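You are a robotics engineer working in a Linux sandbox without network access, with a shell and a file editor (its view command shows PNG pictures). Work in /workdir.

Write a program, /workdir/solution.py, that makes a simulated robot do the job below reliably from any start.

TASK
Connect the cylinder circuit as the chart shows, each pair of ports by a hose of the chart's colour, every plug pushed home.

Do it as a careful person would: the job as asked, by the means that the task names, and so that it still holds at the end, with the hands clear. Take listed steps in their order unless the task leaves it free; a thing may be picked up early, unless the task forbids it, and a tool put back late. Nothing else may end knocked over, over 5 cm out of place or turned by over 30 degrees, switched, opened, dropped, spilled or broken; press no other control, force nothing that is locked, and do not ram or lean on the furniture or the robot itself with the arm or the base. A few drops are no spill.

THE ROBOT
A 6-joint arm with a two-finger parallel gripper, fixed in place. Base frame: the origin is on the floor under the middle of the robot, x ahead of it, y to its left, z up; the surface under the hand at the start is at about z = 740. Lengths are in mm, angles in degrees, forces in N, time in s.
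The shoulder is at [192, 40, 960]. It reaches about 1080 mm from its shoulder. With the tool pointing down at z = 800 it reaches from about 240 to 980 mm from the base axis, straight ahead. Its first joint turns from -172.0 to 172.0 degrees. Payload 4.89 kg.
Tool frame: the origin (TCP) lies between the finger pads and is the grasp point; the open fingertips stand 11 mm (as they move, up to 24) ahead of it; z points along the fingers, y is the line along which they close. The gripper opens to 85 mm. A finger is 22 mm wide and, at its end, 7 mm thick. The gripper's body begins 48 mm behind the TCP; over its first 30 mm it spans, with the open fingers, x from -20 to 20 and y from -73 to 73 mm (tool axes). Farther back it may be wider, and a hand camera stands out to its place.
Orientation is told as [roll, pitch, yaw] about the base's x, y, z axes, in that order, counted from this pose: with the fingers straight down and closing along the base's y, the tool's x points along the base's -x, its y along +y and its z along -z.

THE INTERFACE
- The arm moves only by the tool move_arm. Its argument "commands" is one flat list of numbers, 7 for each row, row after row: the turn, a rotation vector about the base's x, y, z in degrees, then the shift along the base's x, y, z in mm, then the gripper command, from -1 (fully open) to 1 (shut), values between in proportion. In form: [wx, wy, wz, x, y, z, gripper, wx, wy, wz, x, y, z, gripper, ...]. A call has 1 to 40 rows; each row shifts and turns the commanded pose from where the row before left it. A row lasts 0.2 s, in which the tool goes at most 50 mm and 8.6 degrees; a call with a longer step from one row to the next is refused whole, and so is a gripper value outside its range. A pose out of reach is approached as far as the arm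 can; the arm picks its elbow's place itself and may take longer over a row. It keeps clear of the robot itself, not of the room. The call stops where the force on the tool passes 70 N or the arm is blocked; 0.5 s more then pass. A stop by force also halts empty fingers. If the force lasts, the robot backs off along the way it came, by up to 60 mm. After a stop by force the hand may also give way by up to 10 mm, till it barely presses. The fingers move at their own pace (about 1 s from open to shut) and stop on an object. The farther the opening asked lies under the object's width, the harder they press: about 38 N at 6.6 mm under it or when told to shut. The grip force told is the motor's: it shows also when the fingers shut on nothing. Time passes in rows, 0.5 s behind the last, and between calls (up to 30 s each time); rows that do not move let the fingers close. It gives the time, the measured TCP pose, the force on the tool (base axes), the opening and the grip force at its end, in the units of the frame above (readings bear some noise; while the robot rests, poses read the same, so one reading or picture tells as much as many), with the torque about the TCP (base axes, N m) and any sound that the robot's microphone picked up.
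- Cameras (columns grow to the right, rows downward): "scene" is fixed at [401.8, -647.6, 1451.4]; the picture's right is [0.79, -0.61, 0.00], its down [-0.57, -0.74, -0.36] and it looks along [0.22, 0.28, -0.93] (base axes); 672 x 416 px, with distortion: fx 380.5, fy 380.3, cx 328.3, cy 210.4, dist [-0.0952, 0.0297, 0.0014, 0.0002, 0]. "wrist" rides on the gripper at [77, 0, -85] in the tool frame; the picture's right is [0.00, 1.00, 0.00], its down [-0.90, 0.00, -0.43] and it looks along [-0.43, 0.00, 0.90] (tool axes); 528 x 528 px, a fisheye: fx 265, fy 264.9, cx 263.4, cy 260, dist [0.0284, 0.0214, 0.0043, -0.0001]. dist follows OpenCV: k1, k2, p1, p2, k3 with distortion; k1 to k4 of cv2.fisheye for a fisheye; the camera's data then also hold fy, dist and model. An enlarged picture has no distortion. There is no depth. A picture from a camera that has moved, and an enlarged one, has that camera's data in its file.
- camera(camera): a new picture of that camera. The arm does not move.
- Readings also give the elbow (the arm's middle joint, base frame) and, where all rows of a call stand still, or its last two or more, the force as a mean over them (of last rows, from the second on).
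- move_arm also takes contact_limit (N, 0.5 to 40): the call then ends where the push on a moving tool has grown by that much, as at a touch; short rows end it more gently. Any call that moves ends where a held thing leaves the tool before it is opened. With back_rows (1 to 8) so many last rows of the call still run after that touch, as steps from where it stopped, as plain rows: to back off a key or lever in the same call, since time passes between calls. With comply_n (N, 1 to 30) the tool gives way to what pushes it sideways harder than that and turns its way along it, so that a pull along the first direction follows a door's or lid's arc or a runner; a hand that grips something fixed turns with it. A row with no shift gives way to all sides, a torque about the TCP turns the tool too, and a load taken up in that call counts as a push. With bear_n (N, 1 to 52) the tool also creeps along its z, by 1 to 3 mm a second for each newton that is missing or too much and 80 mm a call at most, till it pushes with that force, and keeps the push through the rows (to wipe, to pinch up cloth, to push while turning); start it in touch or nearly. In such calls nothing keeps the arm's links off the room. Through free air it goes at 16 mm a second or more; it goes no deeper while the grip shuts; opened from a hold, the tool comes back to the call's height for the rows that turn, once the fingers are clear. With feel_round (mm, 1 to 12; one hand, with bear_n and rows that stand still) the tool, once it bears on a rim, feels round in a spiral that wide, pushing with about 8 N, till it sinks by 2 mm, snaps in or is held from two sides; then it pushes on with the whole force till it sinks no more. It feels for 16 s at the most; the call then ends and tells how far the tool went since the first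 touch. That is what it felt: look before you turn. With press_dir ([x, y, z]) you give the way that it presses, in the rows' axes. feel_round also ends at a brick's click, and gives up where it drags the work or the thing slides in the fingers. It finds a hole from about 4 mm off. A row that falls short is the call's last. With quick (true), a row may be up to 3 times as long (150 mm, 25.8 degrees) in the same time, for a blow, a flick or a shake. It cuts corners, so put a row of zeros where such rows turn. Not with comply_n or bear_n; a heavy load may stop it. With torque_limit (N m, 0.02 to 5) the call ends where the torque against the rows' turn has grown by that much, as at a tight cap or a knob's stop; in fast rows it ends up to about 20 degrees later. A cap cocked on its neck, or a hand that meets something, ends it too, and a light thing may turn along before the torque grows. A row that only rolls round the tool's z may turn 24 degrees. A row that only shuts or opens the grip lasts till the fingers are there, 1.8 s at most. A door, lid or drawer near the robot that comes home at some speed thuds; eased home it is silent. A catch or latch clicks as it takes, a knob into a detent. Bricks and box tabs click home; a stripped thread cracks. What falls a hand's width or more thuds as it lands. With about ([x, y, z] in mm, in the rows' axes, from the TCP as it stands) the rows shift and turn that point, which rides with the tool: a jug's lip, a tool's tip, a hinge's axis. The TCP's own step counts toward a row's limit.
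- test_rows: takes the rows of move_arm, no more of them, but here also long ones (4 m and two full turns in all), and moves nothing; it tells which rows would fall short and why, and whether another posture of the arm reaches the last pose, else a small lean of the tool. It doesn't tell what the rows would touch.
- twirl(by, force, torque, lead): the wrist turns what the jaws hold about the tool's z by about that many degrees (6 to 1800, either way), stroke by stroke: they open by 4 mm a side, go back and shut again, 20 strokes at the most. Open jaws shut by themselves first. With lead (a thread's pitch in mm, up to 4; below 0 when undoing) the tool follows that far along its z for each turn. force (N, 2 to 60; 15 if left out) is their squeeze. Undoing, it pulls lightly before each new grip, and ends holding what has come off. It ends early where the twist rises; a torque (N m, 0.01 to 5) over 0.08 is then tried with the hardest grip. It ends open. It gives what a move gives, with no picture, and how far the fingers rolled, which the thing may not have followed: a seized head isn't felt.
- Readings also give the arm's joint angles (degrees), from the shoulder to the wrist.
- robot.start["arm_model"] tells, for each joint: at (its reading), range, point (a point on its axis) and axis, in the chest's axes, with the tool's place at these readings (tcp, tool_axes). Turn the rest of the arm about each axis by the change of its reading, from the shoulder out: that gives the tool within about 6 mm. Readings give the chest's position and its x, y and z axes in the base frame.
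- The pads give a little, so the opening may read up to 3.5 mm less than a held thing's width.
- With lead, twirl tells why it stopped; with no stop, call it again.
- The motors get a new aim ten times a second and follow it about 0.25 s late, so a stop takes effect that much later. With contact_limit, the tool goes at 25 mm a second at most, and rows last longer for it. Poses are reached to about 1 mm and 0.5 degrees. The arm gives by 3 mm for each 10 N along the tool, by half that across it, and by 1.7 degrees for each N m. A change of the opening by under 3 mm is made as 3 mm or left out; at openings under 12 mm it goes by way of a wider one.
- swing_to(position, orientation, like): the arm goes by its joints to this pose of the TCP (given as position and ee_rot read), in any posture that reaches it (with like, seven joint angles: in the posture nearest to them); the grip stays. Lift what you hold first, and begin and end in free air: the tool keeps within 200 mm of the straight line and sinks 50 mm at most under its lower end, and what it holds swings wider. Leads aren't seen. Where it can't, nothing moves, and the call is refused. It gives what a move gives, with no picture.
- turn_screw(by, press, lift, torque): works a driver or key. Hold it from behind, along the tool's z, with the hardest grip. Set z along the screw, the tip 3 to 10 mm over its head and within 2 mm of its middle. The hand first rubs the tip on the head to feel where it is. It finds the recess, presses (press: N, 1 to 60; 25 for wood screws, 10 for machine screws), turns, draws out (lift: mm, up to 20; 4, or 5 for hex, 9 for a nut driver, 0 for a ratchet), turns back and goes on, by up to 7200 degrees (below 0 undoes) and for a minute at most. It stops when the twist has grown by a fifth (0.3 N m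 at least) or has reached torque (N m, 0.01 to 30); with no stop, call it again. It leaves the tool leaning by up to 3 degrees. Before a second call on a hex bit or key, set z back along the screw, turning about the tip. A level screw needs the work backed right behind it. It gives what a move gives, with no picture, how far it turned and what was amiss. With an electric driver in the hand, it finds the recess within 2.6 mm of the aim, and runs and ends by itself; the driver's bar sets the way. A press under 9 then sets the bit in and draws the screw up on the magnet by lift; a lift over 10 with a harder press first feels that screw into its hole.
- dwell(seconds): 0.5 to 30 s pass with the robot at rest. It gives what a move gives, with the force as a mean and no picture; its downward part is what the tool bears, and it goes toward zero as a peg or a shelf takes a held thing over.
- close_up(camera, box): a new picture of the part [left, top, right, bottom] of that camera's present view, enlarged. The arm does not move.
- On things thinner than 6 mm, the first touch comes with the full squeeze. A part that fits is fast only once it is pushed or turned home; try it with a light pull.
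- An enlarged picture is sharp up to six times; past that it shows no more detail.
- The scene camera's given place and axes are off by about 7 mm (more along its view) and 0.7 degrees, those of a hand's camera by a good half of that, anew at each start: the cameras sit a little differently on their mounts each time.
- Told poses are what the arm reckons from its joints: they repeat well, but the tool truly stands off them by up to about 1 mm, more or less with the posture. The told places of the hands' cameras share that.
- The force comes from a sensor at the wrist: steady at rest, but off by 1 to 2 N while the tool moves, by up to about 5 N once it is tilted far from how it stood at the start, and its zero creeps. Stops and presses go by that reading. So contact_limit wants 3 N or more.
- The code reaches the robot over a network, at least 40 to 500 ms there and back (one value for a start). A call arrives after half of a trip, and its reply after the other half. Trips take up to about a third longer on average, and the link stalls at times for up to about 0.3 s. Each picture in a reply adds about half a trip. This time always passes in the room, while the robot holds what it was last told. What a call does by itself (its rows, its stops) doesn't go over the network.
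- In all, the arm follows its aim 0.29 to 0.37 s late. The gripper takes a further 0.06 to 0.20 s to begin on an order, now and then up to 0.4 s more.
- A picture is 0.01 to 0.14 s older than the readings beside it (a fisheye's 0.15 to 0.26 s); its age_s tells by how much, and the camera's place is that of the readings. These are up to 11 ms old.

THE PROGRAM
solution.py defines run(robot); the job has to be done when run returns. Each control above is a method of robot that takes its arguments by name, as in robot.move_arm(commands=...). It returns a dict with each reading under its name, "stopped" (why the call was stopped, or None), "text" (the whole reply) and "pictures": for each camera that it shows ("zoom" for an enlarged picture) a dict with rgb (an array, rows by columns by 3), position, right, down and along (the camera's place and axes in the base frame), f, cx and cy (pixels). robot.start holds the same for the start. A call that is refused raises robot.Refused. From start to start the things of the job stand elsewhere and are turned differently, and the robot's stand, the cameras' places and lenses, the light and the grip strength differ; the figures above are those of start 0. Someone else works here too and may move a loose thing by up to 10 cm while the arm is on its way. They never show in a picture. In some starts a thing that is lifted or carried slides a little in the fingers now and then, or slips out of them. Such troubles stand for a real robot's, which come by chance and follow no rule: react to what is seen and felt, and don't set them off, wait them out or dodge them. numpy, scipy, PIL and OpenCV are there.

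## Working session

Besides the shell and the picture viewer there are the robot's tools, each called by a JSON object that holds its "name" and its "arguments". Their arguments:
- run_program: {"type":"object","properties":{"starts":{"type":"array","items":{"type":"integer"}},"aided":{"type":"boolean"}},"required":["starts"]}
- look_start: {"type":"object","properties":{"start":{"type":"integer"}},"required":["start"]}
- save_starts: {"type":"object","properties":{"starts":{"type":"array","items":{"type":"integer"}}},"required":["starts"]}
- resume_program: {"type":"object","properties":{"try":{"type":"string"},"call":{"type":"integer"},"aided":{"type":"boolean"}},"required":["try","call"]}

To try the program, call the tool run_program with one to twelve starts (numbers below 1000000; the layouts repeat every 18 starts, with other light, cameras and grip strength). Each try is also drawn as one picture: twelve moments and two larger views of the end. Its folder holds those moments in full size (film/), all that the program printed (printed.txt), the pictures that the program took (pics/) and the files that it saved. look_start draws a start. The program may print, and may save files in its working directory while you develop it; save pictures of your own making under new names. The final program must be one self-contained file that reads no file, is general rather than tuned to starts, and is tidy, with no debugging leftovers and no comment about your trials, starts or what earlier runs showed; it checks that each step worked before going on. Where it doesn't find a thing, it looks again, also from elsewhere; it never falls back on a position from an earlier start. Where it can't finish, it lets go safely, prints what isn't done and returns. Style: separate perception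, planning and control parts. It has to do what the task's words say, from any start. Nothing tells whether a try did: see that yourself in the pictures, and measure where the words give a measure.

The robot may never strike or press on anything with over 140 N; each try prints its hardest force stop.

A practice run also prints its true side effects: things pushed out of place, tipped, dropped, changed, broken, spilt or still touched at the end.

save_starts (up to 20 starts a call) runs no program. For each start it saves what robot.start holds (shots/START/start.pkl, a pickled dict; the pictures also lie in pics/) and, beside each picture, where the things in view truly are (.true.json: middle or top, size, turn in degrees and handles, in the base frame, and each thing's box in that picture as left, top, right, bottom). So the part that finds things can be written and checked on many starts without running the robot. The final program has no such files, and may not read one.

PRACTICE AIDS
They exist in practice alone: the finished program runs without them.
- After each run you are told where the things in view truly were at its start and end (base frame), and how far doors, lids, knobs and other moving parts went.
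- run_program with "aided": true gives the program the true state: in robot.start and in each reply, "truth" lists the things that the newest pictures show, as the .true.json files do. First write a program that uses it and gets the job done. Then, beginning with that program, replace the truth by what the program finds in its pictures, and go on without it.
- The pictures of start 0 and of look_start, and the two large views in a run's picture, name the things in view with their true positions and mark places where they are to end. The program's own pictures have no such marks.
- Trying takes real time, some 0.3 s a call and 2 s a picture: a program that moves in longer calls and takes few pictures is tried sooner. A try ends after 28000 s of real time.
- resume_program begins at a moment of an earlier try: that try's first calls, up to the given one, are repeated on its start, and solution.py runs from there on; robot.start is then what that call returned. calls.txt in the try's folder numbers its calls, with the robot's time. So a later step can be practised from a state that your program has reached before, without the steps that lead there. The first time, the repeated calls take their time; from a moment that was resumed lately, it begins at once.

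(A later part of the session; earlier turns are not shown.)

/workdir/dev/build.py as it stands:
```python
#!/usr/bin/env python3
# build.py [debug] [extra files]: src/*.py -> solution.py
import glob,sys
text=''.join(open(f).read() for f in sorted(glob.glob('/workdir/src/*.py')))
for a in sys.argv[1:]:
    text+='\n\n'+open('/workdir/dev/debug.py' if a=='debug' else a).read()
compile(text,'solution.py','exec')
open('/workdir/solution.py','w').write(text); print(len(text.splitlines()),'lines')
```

```bash
cd /workdir; python3 dev/build.py; python3 dev/lint.py; cat solution.py | sed -n 1,520p
```

```text
2115 lines
"""Plumb a pneumatic training board as its chart shows.

A plug lies flat and has to go in upright, so the hand takes it leaning over the
hose, pitches through a right angle and pushes it home leaning the other way.

Parts: models of kit and robot, perception, planning, control, and the job itself.
Lengths are in mm, angles in degrees, forces in N.
"""
import itertools
from collections import Counter
from dataclasses import dataclass, field, replace

import cv2
import numpy as np
from scipy import ndimage
from scipy.optimize import least_squares, linear_sum_assignment
from scipy.spatial import cKDTree
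from scipy.spatial.transform import Rotation

# =============================================================================
# Models of the kit and the robot
# =============================================================================

# Board frame: origin on the mouth of valve port 1, u from the green to the red
# valve, v towards the cylinder, w up.
PORTS = {
    "P1": (-46, -92), "P2": (0, -92), "P3": (46, -92),
    "green 1": (-138, -35), "green 2": (-138, 13), "red 1": (138, -35), "red 2": (138, 13),
    "valve 1": (0, 0), "valve 14": (-68, 16), "valve 12": (68, 16),
    "valve 4": (-26, 50), "valve 2": (26, 50), "A": (-108, 130), "B": (68, 130),
}
BLOCKS = {  # u from, u to, v from, v to, w of the top
    "plate": (-190, 190, -133, 157, -37),
    "green": (-175, -121, -102, 33, -12), "red": (121, 175, -102, 33, -12),
    "blue": (-69, 69, -124, -77, -12), "valve": (-86, 86, -28, 67, -12),
    "rear cap": (-125, -91, 100, 144, -12), "front cap": (51, 85, 100, 144, -12),
    "barrel": (-91, 51, 111, 133, -13), "rod": (85, 127, 117, 127, -19),
    "knob": (127, 149, 112, 132, -14), "inlet": (-92, -69, -110, -90, -14),
}
BUTTONS = ((-148, -80), (148, -80))
BUTTON_RADIUS, BUTTON_TOP = 17, -2
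COLLAR_RADIUS, RING_RADIUS = 10.5, 3.7
PORT_HEIGHT = 48.2            # port mouths over the table
TABLE_GUESS = 740.0

# A plug is placed by the middle of its coloured body; its axis points to the tip.
BODY_RADIUS, BODY_HALF = 7.0, 13.0
TIP_END, CONE_END = 26.0, 21.0
HOSE_RADIUS, HOSE_LENGTH = 2.0, 305.0
TRACE_STEP = 5.0                  # between the points that stand for a hose
SEATED = 13.0                     # a plug that is home: its centre over the port's mouth
HOME_DEPTH = TIP_END - SEATED     # and its tip under the mouth
PROUD = 1.2                       # a plug that stands this much higher is not home
COLOURS = ("blue", "yellow", "black")

UP = np.array([0.0, 0.0, 1.0])
TOOL_DOWN = np.diag([-1.0, 1.0, -1.0])
CAMERA_AT = np.array([77.0, 0.0, -85.0])
FULL_GAP = 85.0


def unit(v):
    v = np.asarray(v, float)
    return v / np.maximum(np.linalg.norm(v, axis=-1, keepdims=True), 1e-9)


def wrap(angle):
    return (angle + 180.0) % 360.0 - 180.0


def heading(v):
    return np.degrees(np.arctan2(v[..., 1], v[..., 0]))


def level(angle):
    """Horizontal unit vector(s) of a heading."""
    a = np.radians(angle)
    return np.stack([np.cos(a), np.sin(a), np.zeros_like(a)], -1)


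def turn(axis, angle):
    return Rotation.from_rotvec(unit(axis) * angle, degrees=True).as_matrix()


def tool_rotation(angles):
    """Tool axes (columns) for [roll, pitch, yaw]; takes a stack of them as well."""
    return Rotation.from_euler("xyz", angles, degrees=True).as_matrix() @ TOOL_DOWN


def tool_angles(rot):
    return Rotation.from_matrix(rot @ TOOL_DOWN).as_euler("xyz", degrees=True)


def lattice(*axes):
    """All combinations of the given coordinates, one per row."""
    return np.stack(np.meshgrid(*axes, indexing="ij"), -1).reshape(-1, len(axes)).astype(float)


def ramp(x, low, high):
    return np.clip((x - low) / (high - low), 0.0, 1.0).astype(np.float32)


@dataclass
class Frame:
    """A level frame: an origin and the heading of its first axis."""
    origin: np.ndarray
    yaw: float

    @property
    def axes(self):
        return turn(UP, self.yaw)

    def world(self, local):
        return np.asarray(local, float) @ self.axes.T + self.origin

    def local(self, world):
        return (np.asarray(world, float) - self.origin) @ self.axes


class Board(Frame):
    @property
    def table(self):
        return self.origin[2] - PORT_HEIGHT

    def port(self, name):
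        return self.world((*PORTS[name], 0))


class Kinematics:
    """Closed-form joint angles of the six-joint arm in its elbow-up, wrist-up posture."""

    def __init__(self, start):
        model = start["arm_model"]
        point, axis = np.array(model["point"], float), np.array(model["axis"], float)
        side = axis[1]

        def in_plane(v):
            return np.linalg.norm(v - (v @ side) * side)

        self.base = np.array(start["chest position"], float) + point[0]
        self.upper, self.fore = in_plane(point[3] - point[1]), in_plane(point[4] - point[3])
        self.offset = (point[5] - point[0]) @ side
        self.link = abs((point[6] - point[5]) @ axis[5])
        self.tool = (np.array(model["tcp"]) - point[5]) @ axis[6]
        self.limits = np.array(model["range"], float)[[0, 1, 3, 4, 5, 6]]

    def solve(self, pos, rot):
        """Joint angles, whether they are usable, and points on the links, for stacks of poses."""
        z = rot[..., 2]
        wrist = pos - self.tool * z - self.base
        reach = np.maximum(np.hypot(wrist[..., 0], wrist[..., 1]), 1e-6)
        q1 = heading(wrist) - np.degrees(np.arcsin(np.clip(self.offset / reach, -1, 1)))
        out, side = level(q1), level(q1 + 90)
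        pitch = np.arctan2(-np.sum(z * out, -1), -z[..., 2])
        link = np.cos(pitch)[..., None] * out - np.sin(pitch)[..., None] * UP
        joint4 = wrist - self.link * link
        a, b = np.sum(joint4 * out, -1), joint4[..., 2]
        cos3 = (a * a + b * b - self.upper ** 2 - self.fore ** 2) / (2 * self.upper * self.fore)
        q3 = np.arccos(np.clip(cos3, -1, 1))
        q2 = np.arctan2(a, b) - np.arctan2(self.fore * np.sin(q3), self.upper + self.fore * np.cos(q3))
        q5 = np.arccos(np.clip(np.sum(z * side, -1), -1, 1))
        q6 = np.arctan2(np.sum(rot[..., 0] * np.cross(link, z), -1), -np.sum(rot[..., 0] * link, -1))
        q = np.stack([wrap(q1)] + [np.degrees(x) for x in (q2, q3, q2 + q3 - pitch, q5, q6)], -1)
        margin = np.array([5, 3, 12, 5, 5, 3])
        ok = np.all((q > self.limits[:, 0] + margin) & (q < self.limits[:, 1] - margin), -1)
        ok &= (reach > self.offset + 110) & (q[..., 4] > 18) & (q[..., 4] < 162)
        forearm = joint4 - self.offset * side
        elbow = self.upper * (np.sin(q2)[..., None] * out + np.cos(q2)[..., None] * UP)
        links = np.stack([wrist, wrist - 45 * z, joint4, forearm, 0.7 * forearm + 0.3 * elbow], -2)
        return q, ok, links + self.base


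CHART_HALF_WIDTH, CHART_SLOPE, CHART_TILT = 212.0, 306.0, 60.0
CHART_SCALE, CHART_ORIGIN = 0.9, 130.3    # of the drawn board; valve port 1 from the card's foot


class Chart(Frame):
    """The tent card; its origin is the middle of its front foot."""
    links = ()                        # the hoses that it shows: port, port, colour

    def drawn(self, u, v):
        """Where the card shows a place of the board."""
        rise = CHART_ORIGIN + CHART_SCALE * v
        tilt = np.radians(CHART_TILT)
        return self.world((CHART_SCALE * u, rise * np.cos(tilt), rise * np.sin(tilt)))


@dataclass(eq=False)
class Plug:
    colour: str
    centre: np.ndarray
    axis: np.ndarray
    score: float = 1.0
    port: str = None                  # where it is seated
    partner: "Plug" = field(default=None, repr=False)
    hose: np.ndarray = field(default=None, repr=False)   # points from its rear onwards
    sureness: float = 0.0             # that the hose ends at the partner

    def at(self, along):
        return self.centre + np.multiply.outer(along, self.axis)

    def flanks(self, other):
        """Whether it lies side by side with another plug."""
        offset = self.centre - other.centre
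        return 12 < np.linalg.norm(np.cross(offset, other.axis)) < 21 and abs(offset @ other.axis) < 20


def clutter_of(plugs, but=None):
    """Hoses and loose plugs as rows of x, y, z, radius. The hose right behind plug `but` is left out."""
    rows = []
    for plug in plugs:
        if plug.hose is not None and (but is None or plug.partner is not but):
            hose = plug.hose[5:] if plug is but else plug.hose
            rows.append(np.c_[hose, np.full(len(hose), HOSE_RADIUS)])
        if plug is not but and plug.port is None:
            along = np.arange(-20, 25, 4.0)
            rows.append(np.c_[plug.at(along), np.interp(along, (-20, -8, 8, 16), (3, BODY_RADIUS, BODY_RADIUS, 3))])
    return merged(rows)


def merged(clutters):
    rows = np.concatenate([np.zeros((0, 4)), *clutters])
    return rows[np.unique(np.rint(rows / (4, 4, 4, 1)), axis=0, return_index=True)[1]]


def off_clutter(points, clutter):
    """Distances to the nearest clutter, in as many dimensions as the points have."""
    size = points.shape[-1]
    return cKDTree(clutter[:, :size]).query(points)[0] if len(clutter) else np.full(points.shape[:-1], np.inf)


def uncrossed(plug, clutter):
    """How far from a plug its hose runs before it meets other clutter or itself."""
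    hose = plug.hose[:, :2]
    apart = np.linalg.norm(hose[:, None] - hose, axis=2)
    crossed = np.triu(apart < 6, 12).any(1) | (off_clutter(hose, clutter) < 6)
    return TRACE_STEP * np.argmax(np.r_[crossed, True])


class Terrain:
    """Heights of everything rigid: table, board, chart and seated plugs."""
    STEP, U0, V0 = 2.0, -760.0, -300.0
    WALL, TABLE_HALF = 470.0, 560.0
    LOOP_TOP, LOOP_REACH = 228.0, 230.0    # of a seated plug's hose: over the table, and from its port

    def __init__(self, board, front_edge, chart=None):
        self.board, self.front_edge, self.chart = board, front_edge, chart
        self.seated = {}              # port -> colour
        self.maps = {}

    def seat(self, port, colour):
        if colour is None:
            self.seated.pop(port, None)
        else:
            self.seated[port] = colour
        self.maps = {}

    def seated_plug(self, port):
        return Plug(self.seated[port], self.board.port(port) + SEATED * UP, -UP, port=port)

    def build(self, margin):
        u, v = np.meshgrid(np.arange(self.U0, -self.U0, self.STEP), np.arange(self.V0, 600, self.STEP),
                           indexing="ij")
        w = np.full(u.shape, -PORT_HEIGHT, np.float32)
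        for u0, u1, v0, v1, top in BLOCKS.values():
            inside = (u > u0 - margin) & (u < u1 + margin) & (v > v0 - margin) & (v < v1 + margin)
            w[inside] = np.maximum(w[inside], top)
        discs = [(at, BUTTON_RADIUS, BUTTON_TOP + 3) for at in BUTTONS]
        discs += [(at, COLLAR_RADIUS, 0) for at in PORTS.values()]
        discs += [(PORTS[port], BODY_RADIUS, SEATED + CONE_END + 3) for port in self.seated]
        for (cu, cv), radius, top in discs:
            inside = np.hypot(u - cu, v - cv) < radius + margin
            w[inside] = np.maximum(w[inside], top)
        if self.chart is not None:
            card = self.chart.local(self.board.world(np.stack([u, v, 0 * u], -1)))
            tilt, keep = np.radians(CHART_TILT), margin + 10 if margin else 0
            slope = np.minimum((card[..., 1] + keep) * np.tan(tilt), CHART_SLOPE * np.sin(tilt) + keep)
            beside = np.abs(card[..., 0]) > CHART_HALF_WIDTH + keep
            w = np.maximum(w, np.where(beside, 0, slope) - PORT_HEIGHT)
        w[v > self.WALL] = 2000
        return (w + self.board.origin[2]).astype(np.float32)

    def height(self, points, margin=0.0):
        """The top of what stands at the points' places, widened by a margin."""
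        if margin not in self.maps:
            self.maps[margin] = self.build(margin)
        grid, local = self.maps[margin], self.board.local(points)
        i = np.clip(np.rint((local[..., 0] - self.U0) / self.STEP).astype(int), 0, grid.shape[0] - 1)
        j = np.clip(np.rint((local[..., 1] - self.V0) / self.STEP).astype(int), 0, grid.shape[1] - 1)
        return grid[i, j]

    def canopy(self, points):
        """The height up to which the seated plugs' hoses may stand."""
        nearest = np.full(points.shape[:-1], self.LOOP_REACH)
        for port in self.seated:
            nearest = np.minimum(nearest, np.linalg.norm((points - self.board.port(port))[..., :2], axis=-1))
        return self.board.table + self.LOOP_TOP * np.sqrt(1 - (nearest / self.LOOP_REACH) ** 2)

    def distances(self, origin, rays):
        """How far rays run before they meet one of the board's blocks."""
        start, steps = self.board.local(origin), (1 / (rays @ self.board.axes + 1e-9)).astype(np.float32)
        nearest = np.full(len(rays), 5000, np.float32)
        for u0, u1, v0, v1, top in BLOCKS.values():
            a, b = ((corner - start).astype(np.float32) * steps for corner in ((u0, v0, -PORT_HEIGHT), (u1, v1, top)))
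            enter, leave = np.minimum(a, b).max(1), np.maximum(a, b).min(1)
            nearest = np.where((enter < leave) & (enter > 0), np.minimum(nearest, enter), nearest)
        return nearest

    def from_edge(self, points):
        """Distance from the table's front edge, positive on the table."""
        local = self.board.local(points)
        return local[..., 1] - self.front_edge[0] - self.front_edge[1] * local[..., 0]


def hand_boxes(gap):
    """The hand as boxes in the tool frame: x from, x to, y from, y to, z from, z to."""
    g = gap / 2
    tip = 24 - 13 * (gap / FULL_GAP) ** 2.5
    finger = [(-11, 11, g, g + 7.5, tip - 38, tip), (-11, 11, g + 7, g + 14, tip - 40, tip - 6),
              (-19, 19, g + 3, min(g + 34, 70), -48, tip - 37), (-20, 20, g + 20, min(g + 56, 73), -72, -38)]
    mirrored = [(x0, x1, -y1, -y0, z0, z1) for x0, x1, y0, y1, z0, z1 in finger]
    body = [(-20, 20, -42, 42, -98, -48), (-55, -32, -17, 17, -118, -79), (37, 70, -6, 6, -123, -99)]
    return np.array(finger + mirrored + body, float)


# =============================================================================
# Perception
# =============================================================================

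FULL_FIT, HALF_FIT = 0.4, 0.32    # the least score of a plug, and of one that lies against its like
CAMERA_KEYS = ("position", "right", "down", "along")


def moved(picture, pos, rot):
    """A picture with its camera turned by `rot` and then shifted by `pos`."""
    camera = {key: rot @ picture[key] for key in CAMERA_KEYS}
    return {**picture, **camera, "position": camera["position"] + pos}


class View:
    """A picture with its camera. `mount` corrects the told camera: a shift and a rotation vector."""

    def __init__(self, picture, mount=None, balance=None, target=None, hand=None):
        self.picture = picture
        self.target = target          # the point it was aimed at
        self.hand = hand              # tool position, tool axes and finger gap when it was taken
        self.rgb = np.asarray(picture["rgb"], np.float32)
        if balance is not None:
            self.rgb = self.rgb * balance.astype(np.float32)
        self.height, self.width = self.rgb.shape[:2]
        self.focal = np.array([picture["f"], picture.get("fy", picture["f"])], float)
        self.centre = np.array([picture["cx"], picture["cy"]], float)
        self.cache = {}
        self.remount(np.zeros(6) if mount is None else mount)

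    def remount(self, mount):
        told = np.array([self.picture[k] for k in ("right", "down", "along")], float).T
        self.origin = np.asarray(self.picture["position"], float) + told @ mount[:3]
        self.axes = told @ Rotation.from_rotvec(mount[3:], degrees=True).as_matrix()

    def project(self, points):
        c = (np.asarray(points, float) - self.origin) @ self.axes
        model, k = self.picture.get("model"), self.picture.get("dist")
        if model == "fisheye":
            r = np.maximum(np.hypot(c[..., 0], c[..., 1]), 1e-9)
            t = np.minimum(np.arctan2(r, c[..., 2]), 1.6)
            xy = c[..., :2] * (t * np.polyval([*k[3::-1], 1], t * t) / r)[..., None]
        else:
            xy = c[..., :2] / np.maximum(c[..., 2:], 1e-3)
            if model == "radial":
                r2 = np.minimum(np.sum(xy * xy, -1, keepdims=True), 3.0)
                xy = xy * (1 + r2 * (k[0] + r2 * (k[1] + r2 * k[4])))
        return xy * self.focal + self.centre

    def rays(self, pixels):
        """Directions through pixels of an undistorted picture."""
        xy = (np.asarray(pixels, float) - self.centre) / self.focal
        return unit(np.concatenate([xy, np.ones_like(xy[..., :1])], -1) @ self.axes.T)

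    def shows(self, point):
        x, y = self.project(point)
        return 0 < x < self.width and 0 < y < self.height

    def scale(self, point):
        """Pixels per mm at a point."""
        return self.focal[0] / max((point - self.origin) @ self.axes[:, 2], 1.0)

    def sample(self, image, points, outside=0.0):
        """Values of an image of this view where the points appear."""
        pixels = np.clip(self.project(points), -99, 9999).astype(np.float32)
        shape, flat = pixels.shape[:-1], pixels.reshape(-1, 2)
        count = len(flat)
        flat = np.concatenate([flat, np.zeros((-count % 1024, 2), np.float32)]).reshape(-1, 1024, 2)
        values = cv2.remap(image, flat, None, cv2.INTER_LINEAR, borderValue=(outside,) * 4)
        return values.reshape(-1, *image.shape[2:])[:count].reshape(*shape, *image.shape[2:])

    def flatten(self, image, frame, us, vs, w=0.0, outside=0.0):
        """The image laid on a level plane of a frame, indexed [u, v]."""
        points = frame.world(lattice(us, vs, [w])).reshape(len(us), len(vs), 3)
        return self.sample(image, points, outside)

    @property
    def grey(self):
        if "grey" not in self.cache:
            self.cache["grey"] = self.rgb.mean(2)
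        return self.cache["grey"]

    def tint(self, colour):
        """How strongly each pixel has a hue, whatever its brightness."""
        r, g, b = cv2.split(cv2.GaussianBlur(self.rgb, (0, 0), 0.6))
        excess = {"red": r - np.maximum(g, b), "green": g - np.maximum(r, b),
                  "blue": b - np.maximum(r, g), "yellow": np.minimum(r, g) - b}[colour]
        return excess / (np.maximum(np.maximum(r, g), b) + 30)


def blobs(mask, smallest, largest):
    """Centres (as array indices) of a mask's patches within a range of areas."""
    _, _, stats, centres = cv2.connectedComponentsWithStats(mask.astype(np.uint8))
    area = stats[1:, cv2.CC_STAT_AREA]
    return centres[1:, ::-1][(area >= smallest) & (area <= largest)]


def spot_board(view):
    """Rough board pose from its red, green and blue blocks, or None."""
    step, span = 4.0, np.arange(-1200, 1200, 4.0)
    top = Frame(np.array([0, 0, TABLE_GUESS + PORT_HEIGHT - 18]), 0.0)
    found = {}
    for colour, least in (("red", 0.3), ("green", 0.16), ("blue", 0.13)):
        mask = view.flatten(view.tint(colour), top, span, span) > least
        mask = cv2.morphologyEx(mask.astype(np.uint8), cv2.MORPH_CLOSE, np.ones((3, 3)))
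        mask = cv2.morphologyEx(mask, cv2.MORPH_OPEN, np.ones((4, 4)))
        found[colour] = blobs(mask, 2000 / step ** 2, 20000 / step ** 2) * step + span[0]
    middle = {c: np.reshape(BLOCKS[c][:4], (2, 2)).mean(1) for c in found}
    best, least = None, 30.0
    for red, green, blue in itertools.product(*found.values()):
        board = Board(np.array([0, 0, TABLE_GUESS + PORT_HEIGHT]), heading(red - green))
        model = np.array(list(middle.values())) @ board.axes[:2, :2].T
        shifts = np.array([red, green, blue]) - model
        misfit = np.linalg.norm(shifts - shifts.mean(0), axis=1).max()
        if misfit < least:
            board.origin[:2] = shifts.mean(0)
            best, least = board, misfit
    return best


def align_ports(view, board):
    """The board pose near a rough one that best lays the port pattern on dark collars."""
    us, vs = np.arange(-190, 190.0), np.arange(-140, 180.0)
    bright = view.flatten(view.rgb.max(2), board, us, vs, -2, outside=128.0)
    dark = np.log(cv2.blur(bright, (27, 27)) + 15) - np.log(cv2.blur(bright, (13, 13)) + 15)
    trials = lattice(np.arange(-20, 21), np.arange(-20, 21))
    best = (-np.inf,)
    for yaw in np.arange(-6, 6.1, 0.5):
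        ports = np.array(list(PORTS.values())) @ turn(UP, yaw)[:2, :2].T - (us[0], vs[0])
        cells = np.rint(trials[:, None] + ports).astype(int)
        score = np.minimum(dark[cells[..., 0], cells[..., 1]], 0.5).sum(1)
        if score.max() > best[0]:
            best = (score.max(), trials[score.argmax()], yaw)
    return Board(board.world((*best[1], 0)), board.yaw + best[2])


def find_ring(view, near, search=4.0):
    """The middle of the bright ring on a port's mouth, on the level of `near`, or None."""
    step = 0.2
    span = np.arange(-6.4 - search, 6.41 + search, step)
    patch = view.flatten(view.grey, Frame(near, 0.0), span, span, outside=np.nan)
    if np.isnan(patch).any():
        return None
    radius = np.hypot(*np.meshgrid(*[np.arange(-6.4, 6.41, step)] * 2))
    ring = np.exp(-0.5 * ((radius - RING_RADIUS) / 0.6) ** 2).astype(np.float32)
    used = ((radius > 2.0) & (radius < 6.4)).astype(np.float32)
    match = np.nan_to_num(cv2.matchTemplate(np.log(patch + 25), ring, cv2.TM_CCOEFF_NORMED, mask=used))
    peak = np.array(np.unravel_index(match.argmax(), match.shape))
    if match.max() < 0.55 or peak.min() == 0 or peak.max() == len(match) - 1:
        return None
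    around = match[peak[0] - 1:peak[0] + 2, peak[1] - 1:peak[1] + 2]
    fine = np.array(ndimage.center_of_mass(around - around.min())) - 1
    return near + np.append((peak + fine) * step - search, 0)


def sight_ports(view, board, search=4.0):
    """Pixels of the port mouths that the view shows, by name."""
    rings = {name: find_ring(view, board.port(name), search) for name in PORTS}
    return {name: view.project(ring) for name, ring in rings.items() if ring is not None}


def calibrate(views, sightings, board, mount):
    """Board pose and camera mount that explain the sighted ports, and the typical miss in pixels."""
    def misses(x):
        trial, out = Board(x[:3], x[3]), []
        for view, seen in zip(views, sightings):
            view.remount(x[4:])
            if seen:
                out.append(view.project([trial.port(name) for name in seen]) - list(seen.values()))
        return np.concatenate([np.ravel(np.concatenate(out)), x[4:7] / 15, x[7:] / 2])

    fit = least_squares(misses, np.r_[board.origin, board.yaw, mount], loss="soft_l1", f_scale=0.5)
    return Board(fit.x[:3], fit.x[3]), fit.x[4:], np.median(np.abs(misses(fit.x)))


def grey_balance(view, board):
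    """Channel gains that make the board's metal plate and the table grey."""
    patch = view.flatten(view.rgb, board, np.arange(-300, 300, 4), np.arange(-130, 160, 4), -PORT_HEIGHT)
    pixels = patch.reshape(-1, 3)
    pixels = pixels[(pixels.min(1) > 0.65 * pixels.max(1)) & (pixels.min(1) > 40) & (pixels.max(1) < 245)]
    return np.median(pixels.mean(1, keepdims=True) / pixels, axis=0)


def find_front_edge(view, board):
    """The table's edge in front of the board, as v = offset + slope * u."""
    us, vs = np.arange(-380, 381, 10.0), np.arange(-380, -120, 2.0)
    light = np.log(view.flatten(view.grey, board, us, vs, -PORT_HEIGHT, outside=np.nan) + 10)
    rise = np.clip(np.nan_to_num(light[:, 4:] - light[:, :-4]), 0, 0.6)
    lines = lattice(np.arange(-330, -134, 2), np.arange(-0.35, 0.35, 0.005))
    cells = np.rint((lines[:, :1] + lines[:, 1:] * us - vs[2]) / 2).astype(int)
    inside = (cells >= 0) & (cells < rise.shape[1])
    score = (rise[np.arange(len(us)), np.where(inside, cells, 0)] * inside).sum(1)
    return lines[score.argmax()]
```

{"name": "run_program", "arguments": {"starts": [90,92,94,95,97,98,100,101,102,104,105,106], "aided": false}}

```text
start 90: the program ran to its end; ended at 1678 s after 634 calls; force stops 0; side effects: none; picture: runs/027_start90/film.png
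truly, at the start (base frame, mm): blue hose middle [753.0, 5.0, 743.0]; blue hose plug middle [657.0, -19.0, 747.0], turned -60.0 degrees; blue hose plug middle [676.0, -58.0, 747.0], turned 116.0 degrees; yellow hose middle [761.0, -62.0, 743.0]; yellow hose plug middle [677.0, -115.0, 747.0], turned -44.0 degrees; yellow hose plug middle [708.0, -146.0, 747.0], turned 134.0 degrees; blue hose middle [879.0, -106.0, 743.0]; blue hose plug middle [786.0, -140.0, 747.0], turned -53.0 degrees; blue hose plug middle [810.0, -177.0, 747.0], turned 122.0 degrees; black hose middle [946.0, -250.0, 743.0]; black hose plug middle [847.0, -264.0, 747.0], turned -67.0 degrees; black hose plug middle [863.0, -305.0, 747.0], turned 110.0 degrees; blue hose middle [210.0, -504.0, 743.0]; blue hose plug middle [265.0, -422.0, 747.0], turned 127.0 degrees; blue hose plug middle [295.0, -454.0, 747.0], turned 133.0 degrees; yellow hose middle [274.0, -587.0, 746.0]
truly, at the end (base frame, mm): blue hose middle [583.0, -183.0, 818.0]; blue hose plug middle [507.0, -229.0, 799.0], turned 75.0 degrees; blue hose plug middle [612.0, -205.0, 799.0], turned -170.0 degrees; yellow hose middle [664.0, -293.0, 847.0]; yellow hose plug middle [599.0, -290.0, 799.0], turned 97.0 degrees; yellow hose plug middle [646.0, -239.0, 799.0], turned 171.0 degrees; blue hose middle [496.0, -343.0, 821.0]; blue hose plug middle [539.0, -327.0, 799.0], turned 100.0 degrees; blue hose plug middle [474.0, -262.0, 799.0], turned -164.0 degrees; black hose middle [679.0, -315.0, 819.0]; black hose plug middle [593.0, -344.0, 799.0], turned 62.0 degrees; black hose plug middle [708.0, -343.0, 799.0], turned 177.0 degrees; blue hose middle [395.0, -369.0, 818.0]; blue hose plug middle [442.0, -295.0, 798.0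], turned 16.0 degrees; blue hose plug middle [417.0, -400.0, 799.0], turned -100.0 degrees; yellow hose middle [514.0, -431.0, 814.0]

start 92: the program ran to its end; ended at 1498 s after 589 calls; force stops 0; side effects: none; picture: runs/027_start92/film.png
truly, at the start (base frame, mm): blue hose middle [647.0, -32.0, 743.0]; blue hose plug middle [559.0, -79.0, 747.0], turned -46.0 degrees; blue hose plug middle [587.0, -112.0, 747.0], turned 130.0 degrees; yellow hose middle [729.0, -93.0, 745.0]; yellow hose plug middle [639.0, -136.0, 747.0], turned 130.0 degrees; yellow hose plug middle [669.0, -173.0, 747.0], turned 138.0 degrees; blue hose middle [679.0, -164.0, 743.0]; blue hose plug middle [582.0, -182.0, 747.0], turned 113.0 degrees; blue hose plug middle [598.0, -223.0, 747.0], turned 112.0 degrees; black hose middle [751.0, -237.0, 743.0]; black hose plug middle [662.0, -280.0, 747.0], turned -50.0 degrees; black hose plug middle [689.0, -315.0, 747.0], turned 127.0 degrees; blue hose middle [164.0, -603.0, 743.0]; blue hose plug middle [194.0, -508.0, 747.0], turned 143.0 degrees; blue hose plug middle [232.0, -531.0, 747.0], turned 149.0 degrees; yellow hose middle [237.0, -691.0, 743.0]
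truly, at the end (base frame, mm): blue hose middle [511.0, -255.0, 817.0]; blue hose plug middle [436.0, -300.0, 799.0], turned 63.0 degrees; blue hose plug middle [542.0, -276.0, 799.0], turned -172.0 degrees; yellow hose middle [581.0, -376.0, 834.0]; yellow hose plug middle [575.0, -310.0, 799.0], turned 177.0 degrees; yellow hose plug middle [528.0, -361.0, 799.0], turned -129.0 degrees; blue hose middle [428.0, -369.0, 887.0]; blue hose plug middle [404.0, -333.0, 798.0], turned -90.0 degrees; blue hose plug middle [469.0, -398.0, 799.0], turned 88.0 degrees; black hose middle [588.0, -431.0, 884.0]; black hose plug middle [637.0, -413.0, 798.0], turned 28.0 degrees; black hose plug middle [523.0, -415.0, 799.0], turned -141.0 degrees; blue hose middle [392.0, -432.0, 865.0]; blue hose plug middle [371.0, -365.0, 799.0], turned 39.0 degrees; blue hose plug middle [347.0, -471.0, 799.0], turned -81.0 degrees; yellow hose middle [439.0, -504.0, 809.0]

start 94: the program ran to its end; ended at 1660 s after 603 calls; force stops 0; side effects: none; picture: runs/027_start94/film.png
truly, at the start (base frame, mm): blue hose middle [773.0, 6.0, 743.0]; blue hose plug middle [686.0, -42.0, 747.0], turned -45.0 degrees; blue hose plug middle [715.0, -75.0, 747.0], turned 131.0 degrees; yellow hose middle [851.0, -84.0, 743.0]; yellow hose plug middle [758.0, -119.0, 747.0], turned -56.0 degrees; yellow hose plug middle [782.0, -155.0, 747.0], turned 122.0 degrees; blue hose middle [929.0, -89.0, 743.0]; blue hose plug middle [845.0, -141.0, 747.0], turned -43.0 degrees; blue hose plug middle [875.0, -173.0, 747.0], turned 133.0 degrees; black hose middle [965.0, -137.0, 743.0]; black hose plug middle [892.0, -205.0, 747.0], turned -31.0 degrees; black hose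 plug middle [929.0, -230.0, 747.0], turned 145.0 degrees; blue hose middle [331.0, -532.0, 743.0]; blue hose plug middle [338.0, -433.0, 747.0], turned 157.0 degrees; blue hose plug middle [380.0, -446.0, 747.0], turned 163.0 degrees; yellow hose middle [425.0, -592.0, 743.0]
truly, at the end (base frame, mm): blue hose middle [591.0, -285.0, 879.0]; blue hose plug middle [610.0, -327.0, 799.0], turned 47.0 degrees; blue hose plug middle [545.0, -263.0, 799.0], turned -132.0 degrees; yellow hose middle [659.0, -261.0, 810.0]; yellow hose plug middle [717.0, -239.0, 799.0], turned -99.0 degrees; yellow hose plug middle [670.0, -290.0, 799.0], turned 152.0 degrees; blue hose middle [665.0, -241.0, 835.0]; blue hose plug middle [683.0, -205.0, 799.0], turned -171.0 degrees; blue hose plug middle [578.0, -230.0, 799.0], turned -177.0 degrees; black hose middle [739.0, -310.0, 812.0]; black hose plug middle [664.0, -344.0, 799.0], turned 64.0 degrees; black hose plug middle [779.0, -343.0, 799.0], turned -124.0 degrees; blue hose middle [463.0, -369.0, 822.0]; blue hose plug middle [513.0, -295.0, 799.0], turned 6.0 degrees; blue hose plug middle [488.0, -400.0, 799.0], turned -101.0 degrees; yellow hose middle [581.0, -450.0, 840.0]

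start 95: the program ran to its end; ended at 1659 s after 587 calls; force stops 0; side effects: none; picture: runs/027_start95/film.png
truly, at the start (base frame, mm): blue hose middle [699.0, 8.0, 743.0]; blue hose plug middle [622.0, -55.0, 747.0], turned -34.0 degrees; blue hose plug middle [657.0, -82.0, 747.0], turned 141.0 degrees; yellow hose middle [758.0, -76.0, 743.0]; yellow hose plug middle [671.0, -124.0, 747.0], turned -47.0 degrees; yellow hose plug middle [700.0, -156.0, 747.0], turned 131.0 degrees; blue hose middle [837.0, -76.0, 743.0]; blue hose plug middle [765.0, -145.0, 747.0], turned -30.0 degrees; blue hose plug middle [802.0, -169.0, 747.0], turned 146.0 degrees; black hose middle [959.0, -209.0, 743.0]; black hose plug middle [868.0, -249.0, 747.0], turned -52.0 degrees; black hose plug middle [894.0, -284.0, 747.0], turned 125.0 degrees; blue hose middle [184.0, -512.0, 743.0]; blue hose plug middle [263.0, -452.0, 747.0], turned 108.0 degrees; blue hose plug middle [281.0, -493.0, 747.0], turned 114.0 degrees; yellow hose middle [259.0, -570.0, 743.0]
truly, at the end (base frame, mm): blue hose middle [506.0, -307.0, 885.0]; blue hose plug middle [540.0, -327.0, 799.0], turned 46.0 degrees; blue hose plug middle [475.0, -262.0, 799.0], turned -131.0 degrees; yellow hose middle [585.0, -273.0, 812.0]; yellow hose plug middle [646.0, -239.0, 799.0], turned -90.0 degrees; yellow hose plug middle [599.0, -291.0, 799.0], turned 163.0 degrees; blue hose middle [576.0, -197.0, 876.0]; blue hose plug middle [507.0, -230.0, 799.0], turned 78.0 degrees; blue hose plug middle [612.0, -205.0, 799.0], turned 177.0 degrees; black hose middle [651.0, -349.0, 805.0]; black hose plug middle [708.0, -343.0, 799.0], turned -174.0 degrees; black hose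 plug middle [593.0, -344.0, 799.0], turned 157.0 degrees; blue hose middle [457.0, -370.0, 857.0]; blue hose plug middle [442.0, -295.0, 799.0], turned 41.0 degrees; blue hose plug middle [417.0, -400.0, 799.0], turned -72.0 degrees; yellow hose middle [506.0, -454.0, 829.0]

start 97: the program ran to its end; ended at 1815 s after 689 calls; force stops 0; side effects: none; picture: runs/027_start97/film.png
truly, at the start (base frame, mm): blue hose middle [736.0, -8.0, 743.0]; blue hose plug middle [642.0, -40.0, 747.0], turned -55.0 degrees; blue hose plug middle [665.0, -77.0, 747.0], turned 121.0 degrees; yellow hose middle [785.0, -80.0, 743.0]; yellow hose plug middle [691.0, -111.0, 747.0], turned -58.0 degrees; yellow hose plug middle [714.0, -149.0, 747.0], turned 120.0 degrees; blue hose middle [843.0, -108.0, 743.0]; blue hose plug middle [760.0, -163.0, 747.0], turned -40.0 degrees; blue hose plug middle [791.0, -194.0, 747.0], turned 135.0 degrees; black hose middle [915.0, -193.0, 743.0]; black hose plug middle [861.0, -277.0, 747.0], turned -18.0 degrees; black hose plug middle [903.0, -292.0, 747.0], turned 159.0 degrees; blue hose middle [261.0, -519.0, 747.0]; blue hose plug middle [276.0, -422.0, 747.0], turned -33.0 degrees; blue hose plug middle [317.0, -437.0, 747.0], turned -19.0 degrees; yellow hose middle [238.0, -491.0, 743.0]
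truly, at the end (base frame, mm): blue hose middle [583.0, -180.0, 823.0]; blue hose plug middle [507.0, -230.0, 799.0], turned 86.0 degrees; blue hose plug middle [612.0, -205.0, 799.0], turned -170.0 degrees; yellow hose middle [660.0, -303.0, 858.0]; yellow hose plug middle [646.0, -239.0, 799.0], turned 83.0 degrees; yellow hose plug middle [599.0, -291.0, 799.0], turned 139.0 degrees; blue hose middle [476.0, -331.0, 828.0]; blue hose plug middle [475.0, -262.0, 799.0], turned -11.0 degrees; blue hose plug middle [540.0, -327.0, 799.0], turned 90.0 degrees; black hose middle [652.0, -361.0, 878.0]; black hose plug middle [708.0, -343.0, 799.0], turned 173.0 degrees; black hose plug middle [594.0, -345.0, 799.0], turned -85.0 degrees; blue hose middle [466.0, -364.0, 858.0]; blue hose plug middle [442.0, -295.0, 799.0], turned -24.0 degrees; blue hose plug middle [417.0, -400.0, 799.0], turned -37.0 degrees; yellow hose middle [465.0, -361.0, 843.0]

start 98: the program ran to its end; ended at 1600 s after 595 calls; force stops 0; side effects: none; picture: runs/027_start98/film.png
truly, at the start (base frame, mm): blue hose middle [634.0, -64.0, 743.0]; blue hose plug middle [571.0, -141.0, 747.0], turned 153.0 degrees; blue hose plug middle [611.0, -161.0, 747.0], turned 153.0 degrees; yellow hose middle [726.0, -141.0, 743.0]; yellow hose plug middle [644.0, -195.0, 747.0], turned -43.0 degrees; yellow hose plug middle [676.0, -225.0, 747.0], turned 135.0 degrees; blue hose middle [824.0, -204.0, 743.0]; blue hose plug middle [743.0, -262.0, 747.0], turned -37.0 degrees; blue hose plug middle [777.0, -291.0, 747.0], turned 138.0 degrees; black hose middle [905.0, -394.0, 743.0]; blue hose middle [176.0, -596.0, 743.0]; blue hose plug middle [232.0, -514.0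, 747.0], turned 126.0 degrees; blue hose plug middle [262.0, -546.0, 747.0], turned 132.0 degrees; yellow hose middle [244.0, -682.0, 743.0]; yellow hose plug middle [319.0, -616.0, 747.0], turned -61.0 degrees; yellow hose plug middle [340.0, -655.0, 747.0], turned 118.0 degrees
truly, at the end (base frame, mm): blue hose middle [538.0, -340.0, 877.0]; blue hose plug middle [472.0, -336.0, 799.0], turned 80.0 degrees; blue hose plug middle [577.0, -311.0, 799.0], turned 159.0 degrees; yellow hose middle [629.0, -384.0, 853.0]; yellow hose plug middle [564.0, -397.0, 799.0], turned 38.0 degrees; yellow hose plug middle [611.0, -345.0, 799.0], turned -102.0 degrees; blue hose middle [485.0, -391.0, 883.0]; blue hose plug middle [504.0, -433.0, 799.0], turned 150.0 degrees; blue hose plug middle [439.0, -368.0, 799.0], turned -53.0 degrees; black hose middle [599.0, -447.0, 814.0]; black hose plug middle [673.0, -449.0, 799.0], turned -133.0 degrees; black hose plug middle [558.0, -451.0, 799.0], turned 146.0 degrees; blue hose middle [361.0, -475.0, 816.0]; blue hose plug middle [407.0, -401.0, 799.0], turned 15.0 degrees; blue hose plug middle [382.0, -506.0, 799.0], turned -100.0 degrees; yellow hose middle [470.0, -560.0, 845.0]

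start 100: the program ran to its end; ended at 1582 s after 604 calls; force stops 0; side effects: none; picture: runs/027_start100/film.png
truly, at the start (base frame, mm): blue hose middle [699.0, -19.0, 743.0]; blue hose plug middle [640.0, -99.0, 747.0], turned -17.0 degrees; blue hose plug middle [681.0, -117.0, 747.0], turned 156.0 degrees; yellow hose middle [784.0, -140.0, 743.0]; yellow hose plug middle [695.0, -184.0, 747.0], turned -49.0 degrees; yellow hose plug middle [723.0, -218.0, 747.0], turned 129.0 degrees; blue hose middle [847.0, -207.0, 743.0]; blue hose plug middle [756.0, -247.0, 747.0], turned -50.0 degrees; blue hose plug middle [782.0, -282.0, 747.0], turned 125.0 degrees; black hose middle [905.0, -284.0, 743.0]; black hose plug middle [810.0, -312.0, 747.0], turned -59.0 degrees; black hose plug middle [831.0, -350.0, 747.0], turned 117.0 degrees; blue hose middle [202.0, -586.0, 743.0]; blue hose plug middle [244.0, -496.0, 747.0], turned 136.0 degrees; blue hose plug middle [279.0, -523.0, 747.0], turned 142.0 degrees; yellow hose middle [303.0, -646.0, 743.0]
truly, at the end (base frame, mm): blue hose middle [582.0, -255.0, 817.0]; blue hose plug middle [507.0, -301.0, 798.0], turned 74.0 degrees; blue hose plug middle [612.0, -276.0, 799.0], turned -169.0 degrees; yellow hose middle [664.0, -364.0, 844.0]; yellow hose plug middle [599.0, -361.0, 799.0], turned 95.0 degrees; yellow hose plug middle [646.0, -310.0, 799.0], turned 162.0 degrees; blue hose middle [490.0, -417.0, 830.0]; blue hose plug middle [540.0, -398.0, 799.0], turned 89.0 degrees; blue hose plug middle [474.0, -333.0, 799.0], turned 165.0 degrees; black hose middle [654.0, -376.0, 816.0]; black hose plug middle [593.0, -415.0, 799.0], turned -180.0 degrees; black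 hose plug middle [708.0, -414.0, 799.0], turned 61.0 degrees; blue hose middle [392.0, -438.0, 820.0]; blue hose plug middle [442.0, -365.0, 799.0], turned 7.0 degrees; blue hose plug middle [417.0, -471.0, 799.0], turned -104.0 degrees; yellow hose middle [510.0, -518.0, 856.0]

start 101: the program ran to its end; ended at 2003 s after 745 calls; force stops 0; side effects: none; picture: runs/027_start101/film.png
truly, at the start (base frame, mm): blue hose middle [698.0, -117.0, 743.0]; blue hose plug middle [621.0, -181.0, 747.0], turned -34.0 degrees; blue hose plug middle [656.0, -208.0, 747.0], turned 142.0 degrees; yellow hose middle [832.0, -123.0, 743.0]; yellow hose plug middle [756.0, -186.0, 747.0], turned -37.0 degrees; yellow hose plug middle [791.0, -213.0, 747.0], turned 141.0 degrees; blue hose middle [827.0, -223.0, 743.0]; blue hose plug middle [756.0, -292.0, 747.0], turned -30.0 degrees; blue hose plug middle [792.0, -316.0, 747.0], turned 146.0 degrees; black hose middle [908.0, -317.0, 743.0]; black hose plug middle [814.0, -350.0, 747.0], turned -56.0 degrees; black hose plug middle [837.0, -387.0, 747.0], turned 121.0 degrees; blue hose middle [208.0, -621.0, 743.0]; blue hose plug middle [261.0, -538.0, 747.0], turned 128.0 degrees; blue hose plug middle [292.0, -569.0, 747.0], turned 134.0 degrees; yellow hose middle [336.0, -709.0, 743.0]
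truly, at the end (base frame, mm): blue hose middle [618.0, -290.0, 817.0]; blue hose plug middle [543.0, -336.0, 799.0], turned 73.0 degrees; blue hose plug middle [648.0, -311.0, 799.0], turned -170.0 degrees; yellow hose middle [700.0, -398.0, 846.0]; yellow hose plug middle [635.0, -397.0, 799.0], turned 87.0 degrees; yellow hose plug middle [682.0, -345.0, 799.0], turned 178.0 degrees; blue hose middle [517.0, -433.0, 861.0]; blue hose plug middle [510.0, -368.0, 799.0], turned -2.0 degrees; blue hose plug middle [575.0, -433.0, 799.0], turned 93.0 degrees; black hose middle [685.0, -461.0, 811.0]; black hose plug middle [743.0, -449.0, 799.0], turned -166.0 degrees; black hose plug middle [629.0, -451.0, 799.0], turned 161.0 degrees; blue hose middle [498.0, -470.0, 860.0]; blue hose plug middle [478.0, -401.0, 799.0], turned 3.0 degrees; blue hose plug middle [453.0, -506.0, 798.0], turned -50.0 degrees; yellow hose middle [508.0, -555.0, 828.0]

start 102: the program ran to its end; ended at 1758 s after 634 calls; force stops 0; side effects: none; picture: runs/027_start102/film.png
truly, at the start (base frame, mm): blue hose middle [803.0, -68.0, 743.0]; blue hose plug middle [732.0, -137.0, 747.0], turned -29.0 degrees; blue hose plug middle [768.0, -161.0, 747.0], turned 146.0 degrees; yellow hose middle [896.0, -112.0, 743.0]; yellow hose plug middle [830.0, -187.0, 747.0], turned -27.0 degrees; yellow hose plug middle [869.0, -208.0, 747.0], turned 151.0 degrees; blue hose middle [994.0, -162.0, 743.0]; blue hose plug middle [914.0, -221.0, 747.0], turned -37.0 degrees; blue hose plug middle [948.0, -250.0, 747.0], turned 139.0 degrees; black hose middle [1002.0, -259.0, 743.0]; black hose plug middle [940.0, -337.0, 747.0], turned -24.0 degrees; black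 hose plug middle [980.0, -356.0, 747.0], turned 153.0 degrees; blue hose middle [370.0, -608.0, 743.0]; blue hose plug middle [371.0, -509.0, 747.0], turned 161.0 degrees; blue hose plug middle [414.0, -518.0, 747.0], turned 166.0 degrees; yellow hose middle [472.0, -663.0, 743.0]
truly, at the end (base frame, mm): blue hose middle [664.0, -359.0, 881.0]; blue hose plug middle [681.0, -398.0, 799.0], turned 55.0 degrees; blue hose plug middle [616.0, -333.0, 799.0], turned -130.0 degrees; yellow hose middle [730.0, -345.0, 812.0]; yellow hose plug middle [788.0, -310.0, 799.0], turned -100.0 degrees; yellow hose plug middle [740.0, -361.0, 799.0], turned 164.0 degrees; blue hose middle [735.0, -319.0, 837.0]; blue hose plug middle [754.0, -276.0, 799.0], turned -175.0 degrees; blue hose plug middle [649.0, -301.0, 799.0], turned -168.0 degrees; black hose middle [793.0, -390.0, 805.0]; black hose plug middle [735.0, -415.0, 799.0], turned -143.0 degrees; black hose plug middle [849.0, -413.0, 798.0], turned 123.0 degrees; blue hose middle [536.0, -440.0, 820.0]; blue hose plug middle [584.0, -365.0, 799.0], turned 15.0 degrees; blue hose plug middle [559.0, -471.0, 799.0], turned -101.0 degrees; yellow hose middle [651.0, -506.0, 813.0]

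start 104: the program ran to its end; ended at 2025 s after 719 calls; force stops 0; side effects: none; picture: runs/027_start104/film.png
truly, at the start (base frame, mm): blue hose middle [681.0, 102.0, 743.0]; blue hose plug middle [609.0, 33.0, 747.0], turned -29.0 degrees; blue hose plug middle [646.0, 9.0, 747.0], turned 146.0 degrees; yellow hose middle [753.0, 42.0, 743.0]; yellow hose plug middle [673.0, -15.0, 747.0], turned -40.0 degrees; yellow hose plug middle [706.0, -44.0, 747.0], turned 138.0 degrees; blue hose middle [826.0, -27.0, 743.0]; blue hose plug middle [754.0, -95.0, 747.0], turned -30.0 degrees; blue hose plug middle [790.0, -120.0, 747.0], turned 145.0 degrees; black hose middle [984.0, -60.0, 743.0]; black hose plug middle [888.0, -83.0, 747.0], turned -62.0 degrees; black hose plug middle [907.0, -123.0, 747.0], turned 115.0 degrees; blue hose middle [272.0, -367.0, 743.0]; blue hose plug middle [342.0, -297.0, 747.0], turned 116.0 degrees; blue hose plug middle [366.0, -335.0, 747.0], turned 121.0 degrees; yellow hose middle [354.0, -478.0, 743.0]
truly, at the end (base frame, mm): blue hose middle [618.0, -79.0, 816.0]; blue hose plug middle [543.0, -124.0, 799.0], turned 74.0 degrees; blue hose plug middle [648.0, -99.0, 799.0], turned -170.0 degrees; yellow hose middle [699.0, -188.0, 846.0]; yellow hose plug middle [634.0, -185.0, 799.0], turned 95.0 degrees; yellow hose plug middle [682.0, -133.0, 799.0], turned 170.0 degrees; blue hose middle [536.0, -236.0, 821.0]; blue hose plug middle [575.0, -221.0, 799.0], turned 91.0 degrees; blue hose plug middle [510.0, -156.0, 799.0], turned -147.0 degrees; black hose middle [713.0, -214.0, 810.0]; black hose plug middle [629.0, -239.0, 799.0], turned 56.0 degrees; black hose plug middle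 [744.0, -237.0, 799.0], turned -163.0 degrees; blue hose middle [426.0, -262.0, 822.0]; blue hose plug middle [477.0, -189.0, 799.0], turned -4.0 degrees; blue hose plug middle [453.0, -294.0, 799.0], turned -103.0 degrees; yellow hose middle [544.0, -280.0, 814.0]

start 105: the program ran to its end; ended at 1642 s after 633 calls; force stops 0; side effects: none; picture: runs/027_start105/film.png
truly, at the start (base frame, mm): blue hose middle [779.0, 18.0, 743.0]; blue hose plug middle [697.0, -40.0, 747.0], turned -38.0 degrees; blue hose plug middle [730.0, -69.0, 747.0], turned 137.0 degrees; yellow hose middle [843.0, -102.0, 744.0]; yellow hose plug middle [747.0, -127.0, 747.0], turned -63.0 degrees; yellow hose plug middle [767.0, -166.0, 747.0], turned -63.0 degrees; blue hose middle [924.0, -78.0, 743.0]; blue hose plug middle [851.0, -146.0, 747.0], turned 147.0 degrees; blue hose plug middle [888.0, -171.0, 747.0], turned 145.0 degrees; black hose middle [964.0, -157.0, 743.0]; black hose plug middle [898.0, -231.0, 747.0], turned -27.0 degrees; black hose plug middle [936.0, -252.0, 747.0], turned 150.0 degrees; blue hose middle [312.0, -507.0, 743.0]; blue hose plug middle [357.0, -418.0, 747.0], turned 137.0 degrees; blue hose plug middle [391.0, -447.0, 747.0], turned 140.0 degrees; yellow hose middle [367.0, -553.0, 743.0]
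truly, at the end (base frame, mm): blue hose middle [556.0, -285.0, 814.0]; blue hose plug middle [546.0, -262.0, 799.0], turned -176.0 degrees; blue hose plug middle [611.0, -327.0, 799.0], turned 89.0 degrees; yellow hose middle [731.0, -297.0, 835.0]; yellow hose plug middle [717.0, -239.0, 799.0], turned -158.0 degrees; yellow hose plug middle [670.0, -290.0, 799.0], turned -153.0 degrees; blue hose middle [654.0, -178.0, 825.0]; blue hose plug middle [578.0, -230.0, 799.0], turned 98.0 degrees; blue hose plug middle [683.0, -205.0, 798.0], turned -171.0 degrees; black hose middle [721.0, -302.0, 820.0]; black hose plug middle [664.0, -344.0, 799.0], turned -151.0 degrees; black hose plug middle [779.0, -343.0, 799.0], turned 59.0 degrees; blue hose middle [460.0, -368.0, 825.0]; blue hose plug middle [513.0, -295.0, 799.0], turned -4.0 degrees; blue hose plug middle [488.0, -400.0, 799.0], turned -99.0 degrees; yellow hose middle [590.0, -444.0, 827.0]

start 106: the program ran to its end; ended at 1775 s after 684 calls; force stops 0; side effects: none; picture: runs/027_start106/film.png
truly, at the start (base frame, mm): blue hose middle [812.0, -79.0, 743.0]; blue hose plug middle [713.0, -87.0, 747.0], turned 104.0 degrees; blue hose plug middle [726.0, -129.0, 747.0], turned 106.0 degrees; yellow hose middle [870.0, -117.0, 743.0]; yellow hose plug middle [776.0, -146.0, 747.0], turned -59.0 degrees; yellow hose plug middle [798.0, -184.0, 747.0], turned 118.0 degrees; blue hose middle [923.0, -122.0, 745.0]; blue hose plug middle [850.0, -189.0, 747.0], turned -48.0 degrees; blue hose plug middle [884.0, -214.0, 747.0], turned -34.0 degrees; black hose middle [1008.0, -240.0, 743.0]; black hose plug middle [910.0, -255.0, 747.0], turned -66.0 degrees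; black hose plug middle [926.0, -296.0, 747.0], turned 110.0 degrees; blue hose middle [356.0, -584.0, 743.0]; blue hose plug middle [366.0, -486.0, 747.0], turned -14.0 degrees; blue hose plug middle [408.0, -500.0, 747.0], turned 161.0 degrees; yellow hose middle [414.0, -599.0, 747.0]
truly, at the end (base frame, mm): blue hose middle [635.0, -317.0, 811.0]; blue hose plug middle [580.0, -298.0, 799.0], turned -127.0 degrees; blue hose plug middle [645.0, -363.0, 800.0], turned 132.0 degrees; yellow hose middle [695.0, -299.0, 805.0]; yellow hose plug middle [752.0, -274.0, 799.0], turned -88.0 degrees; yellow hose plug middle [705.0, -326.0, 799.0], turned 133.0 degrees; blue hose middle [671.0, -264.0, 880.0]; blue hose plug middle [718.0, -240.0, 799.0], turned -179.0 degrees; blue hose plug middle [613.0, -266.0, 799.0], turned -66.0 degrees; black hose middle [757.0, -340.0, 816.0]; black hose plug middle [699.0, -380.0, 799.0], turned -159.0 degrees; black hose plug middle [814.0, -378.0, 799.0], turned 82.0 degrees; blue hose middle [499.0, -405.0, 824.0]; blue hose plug middle [548.0, -331.0, 799.0], turned 15.0 degrees; blue hose plug middle [523.0, -435.0, 799.0], turned -99.0 degrees; yellow hose middle [610.0, -489.0, 840.0]
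```

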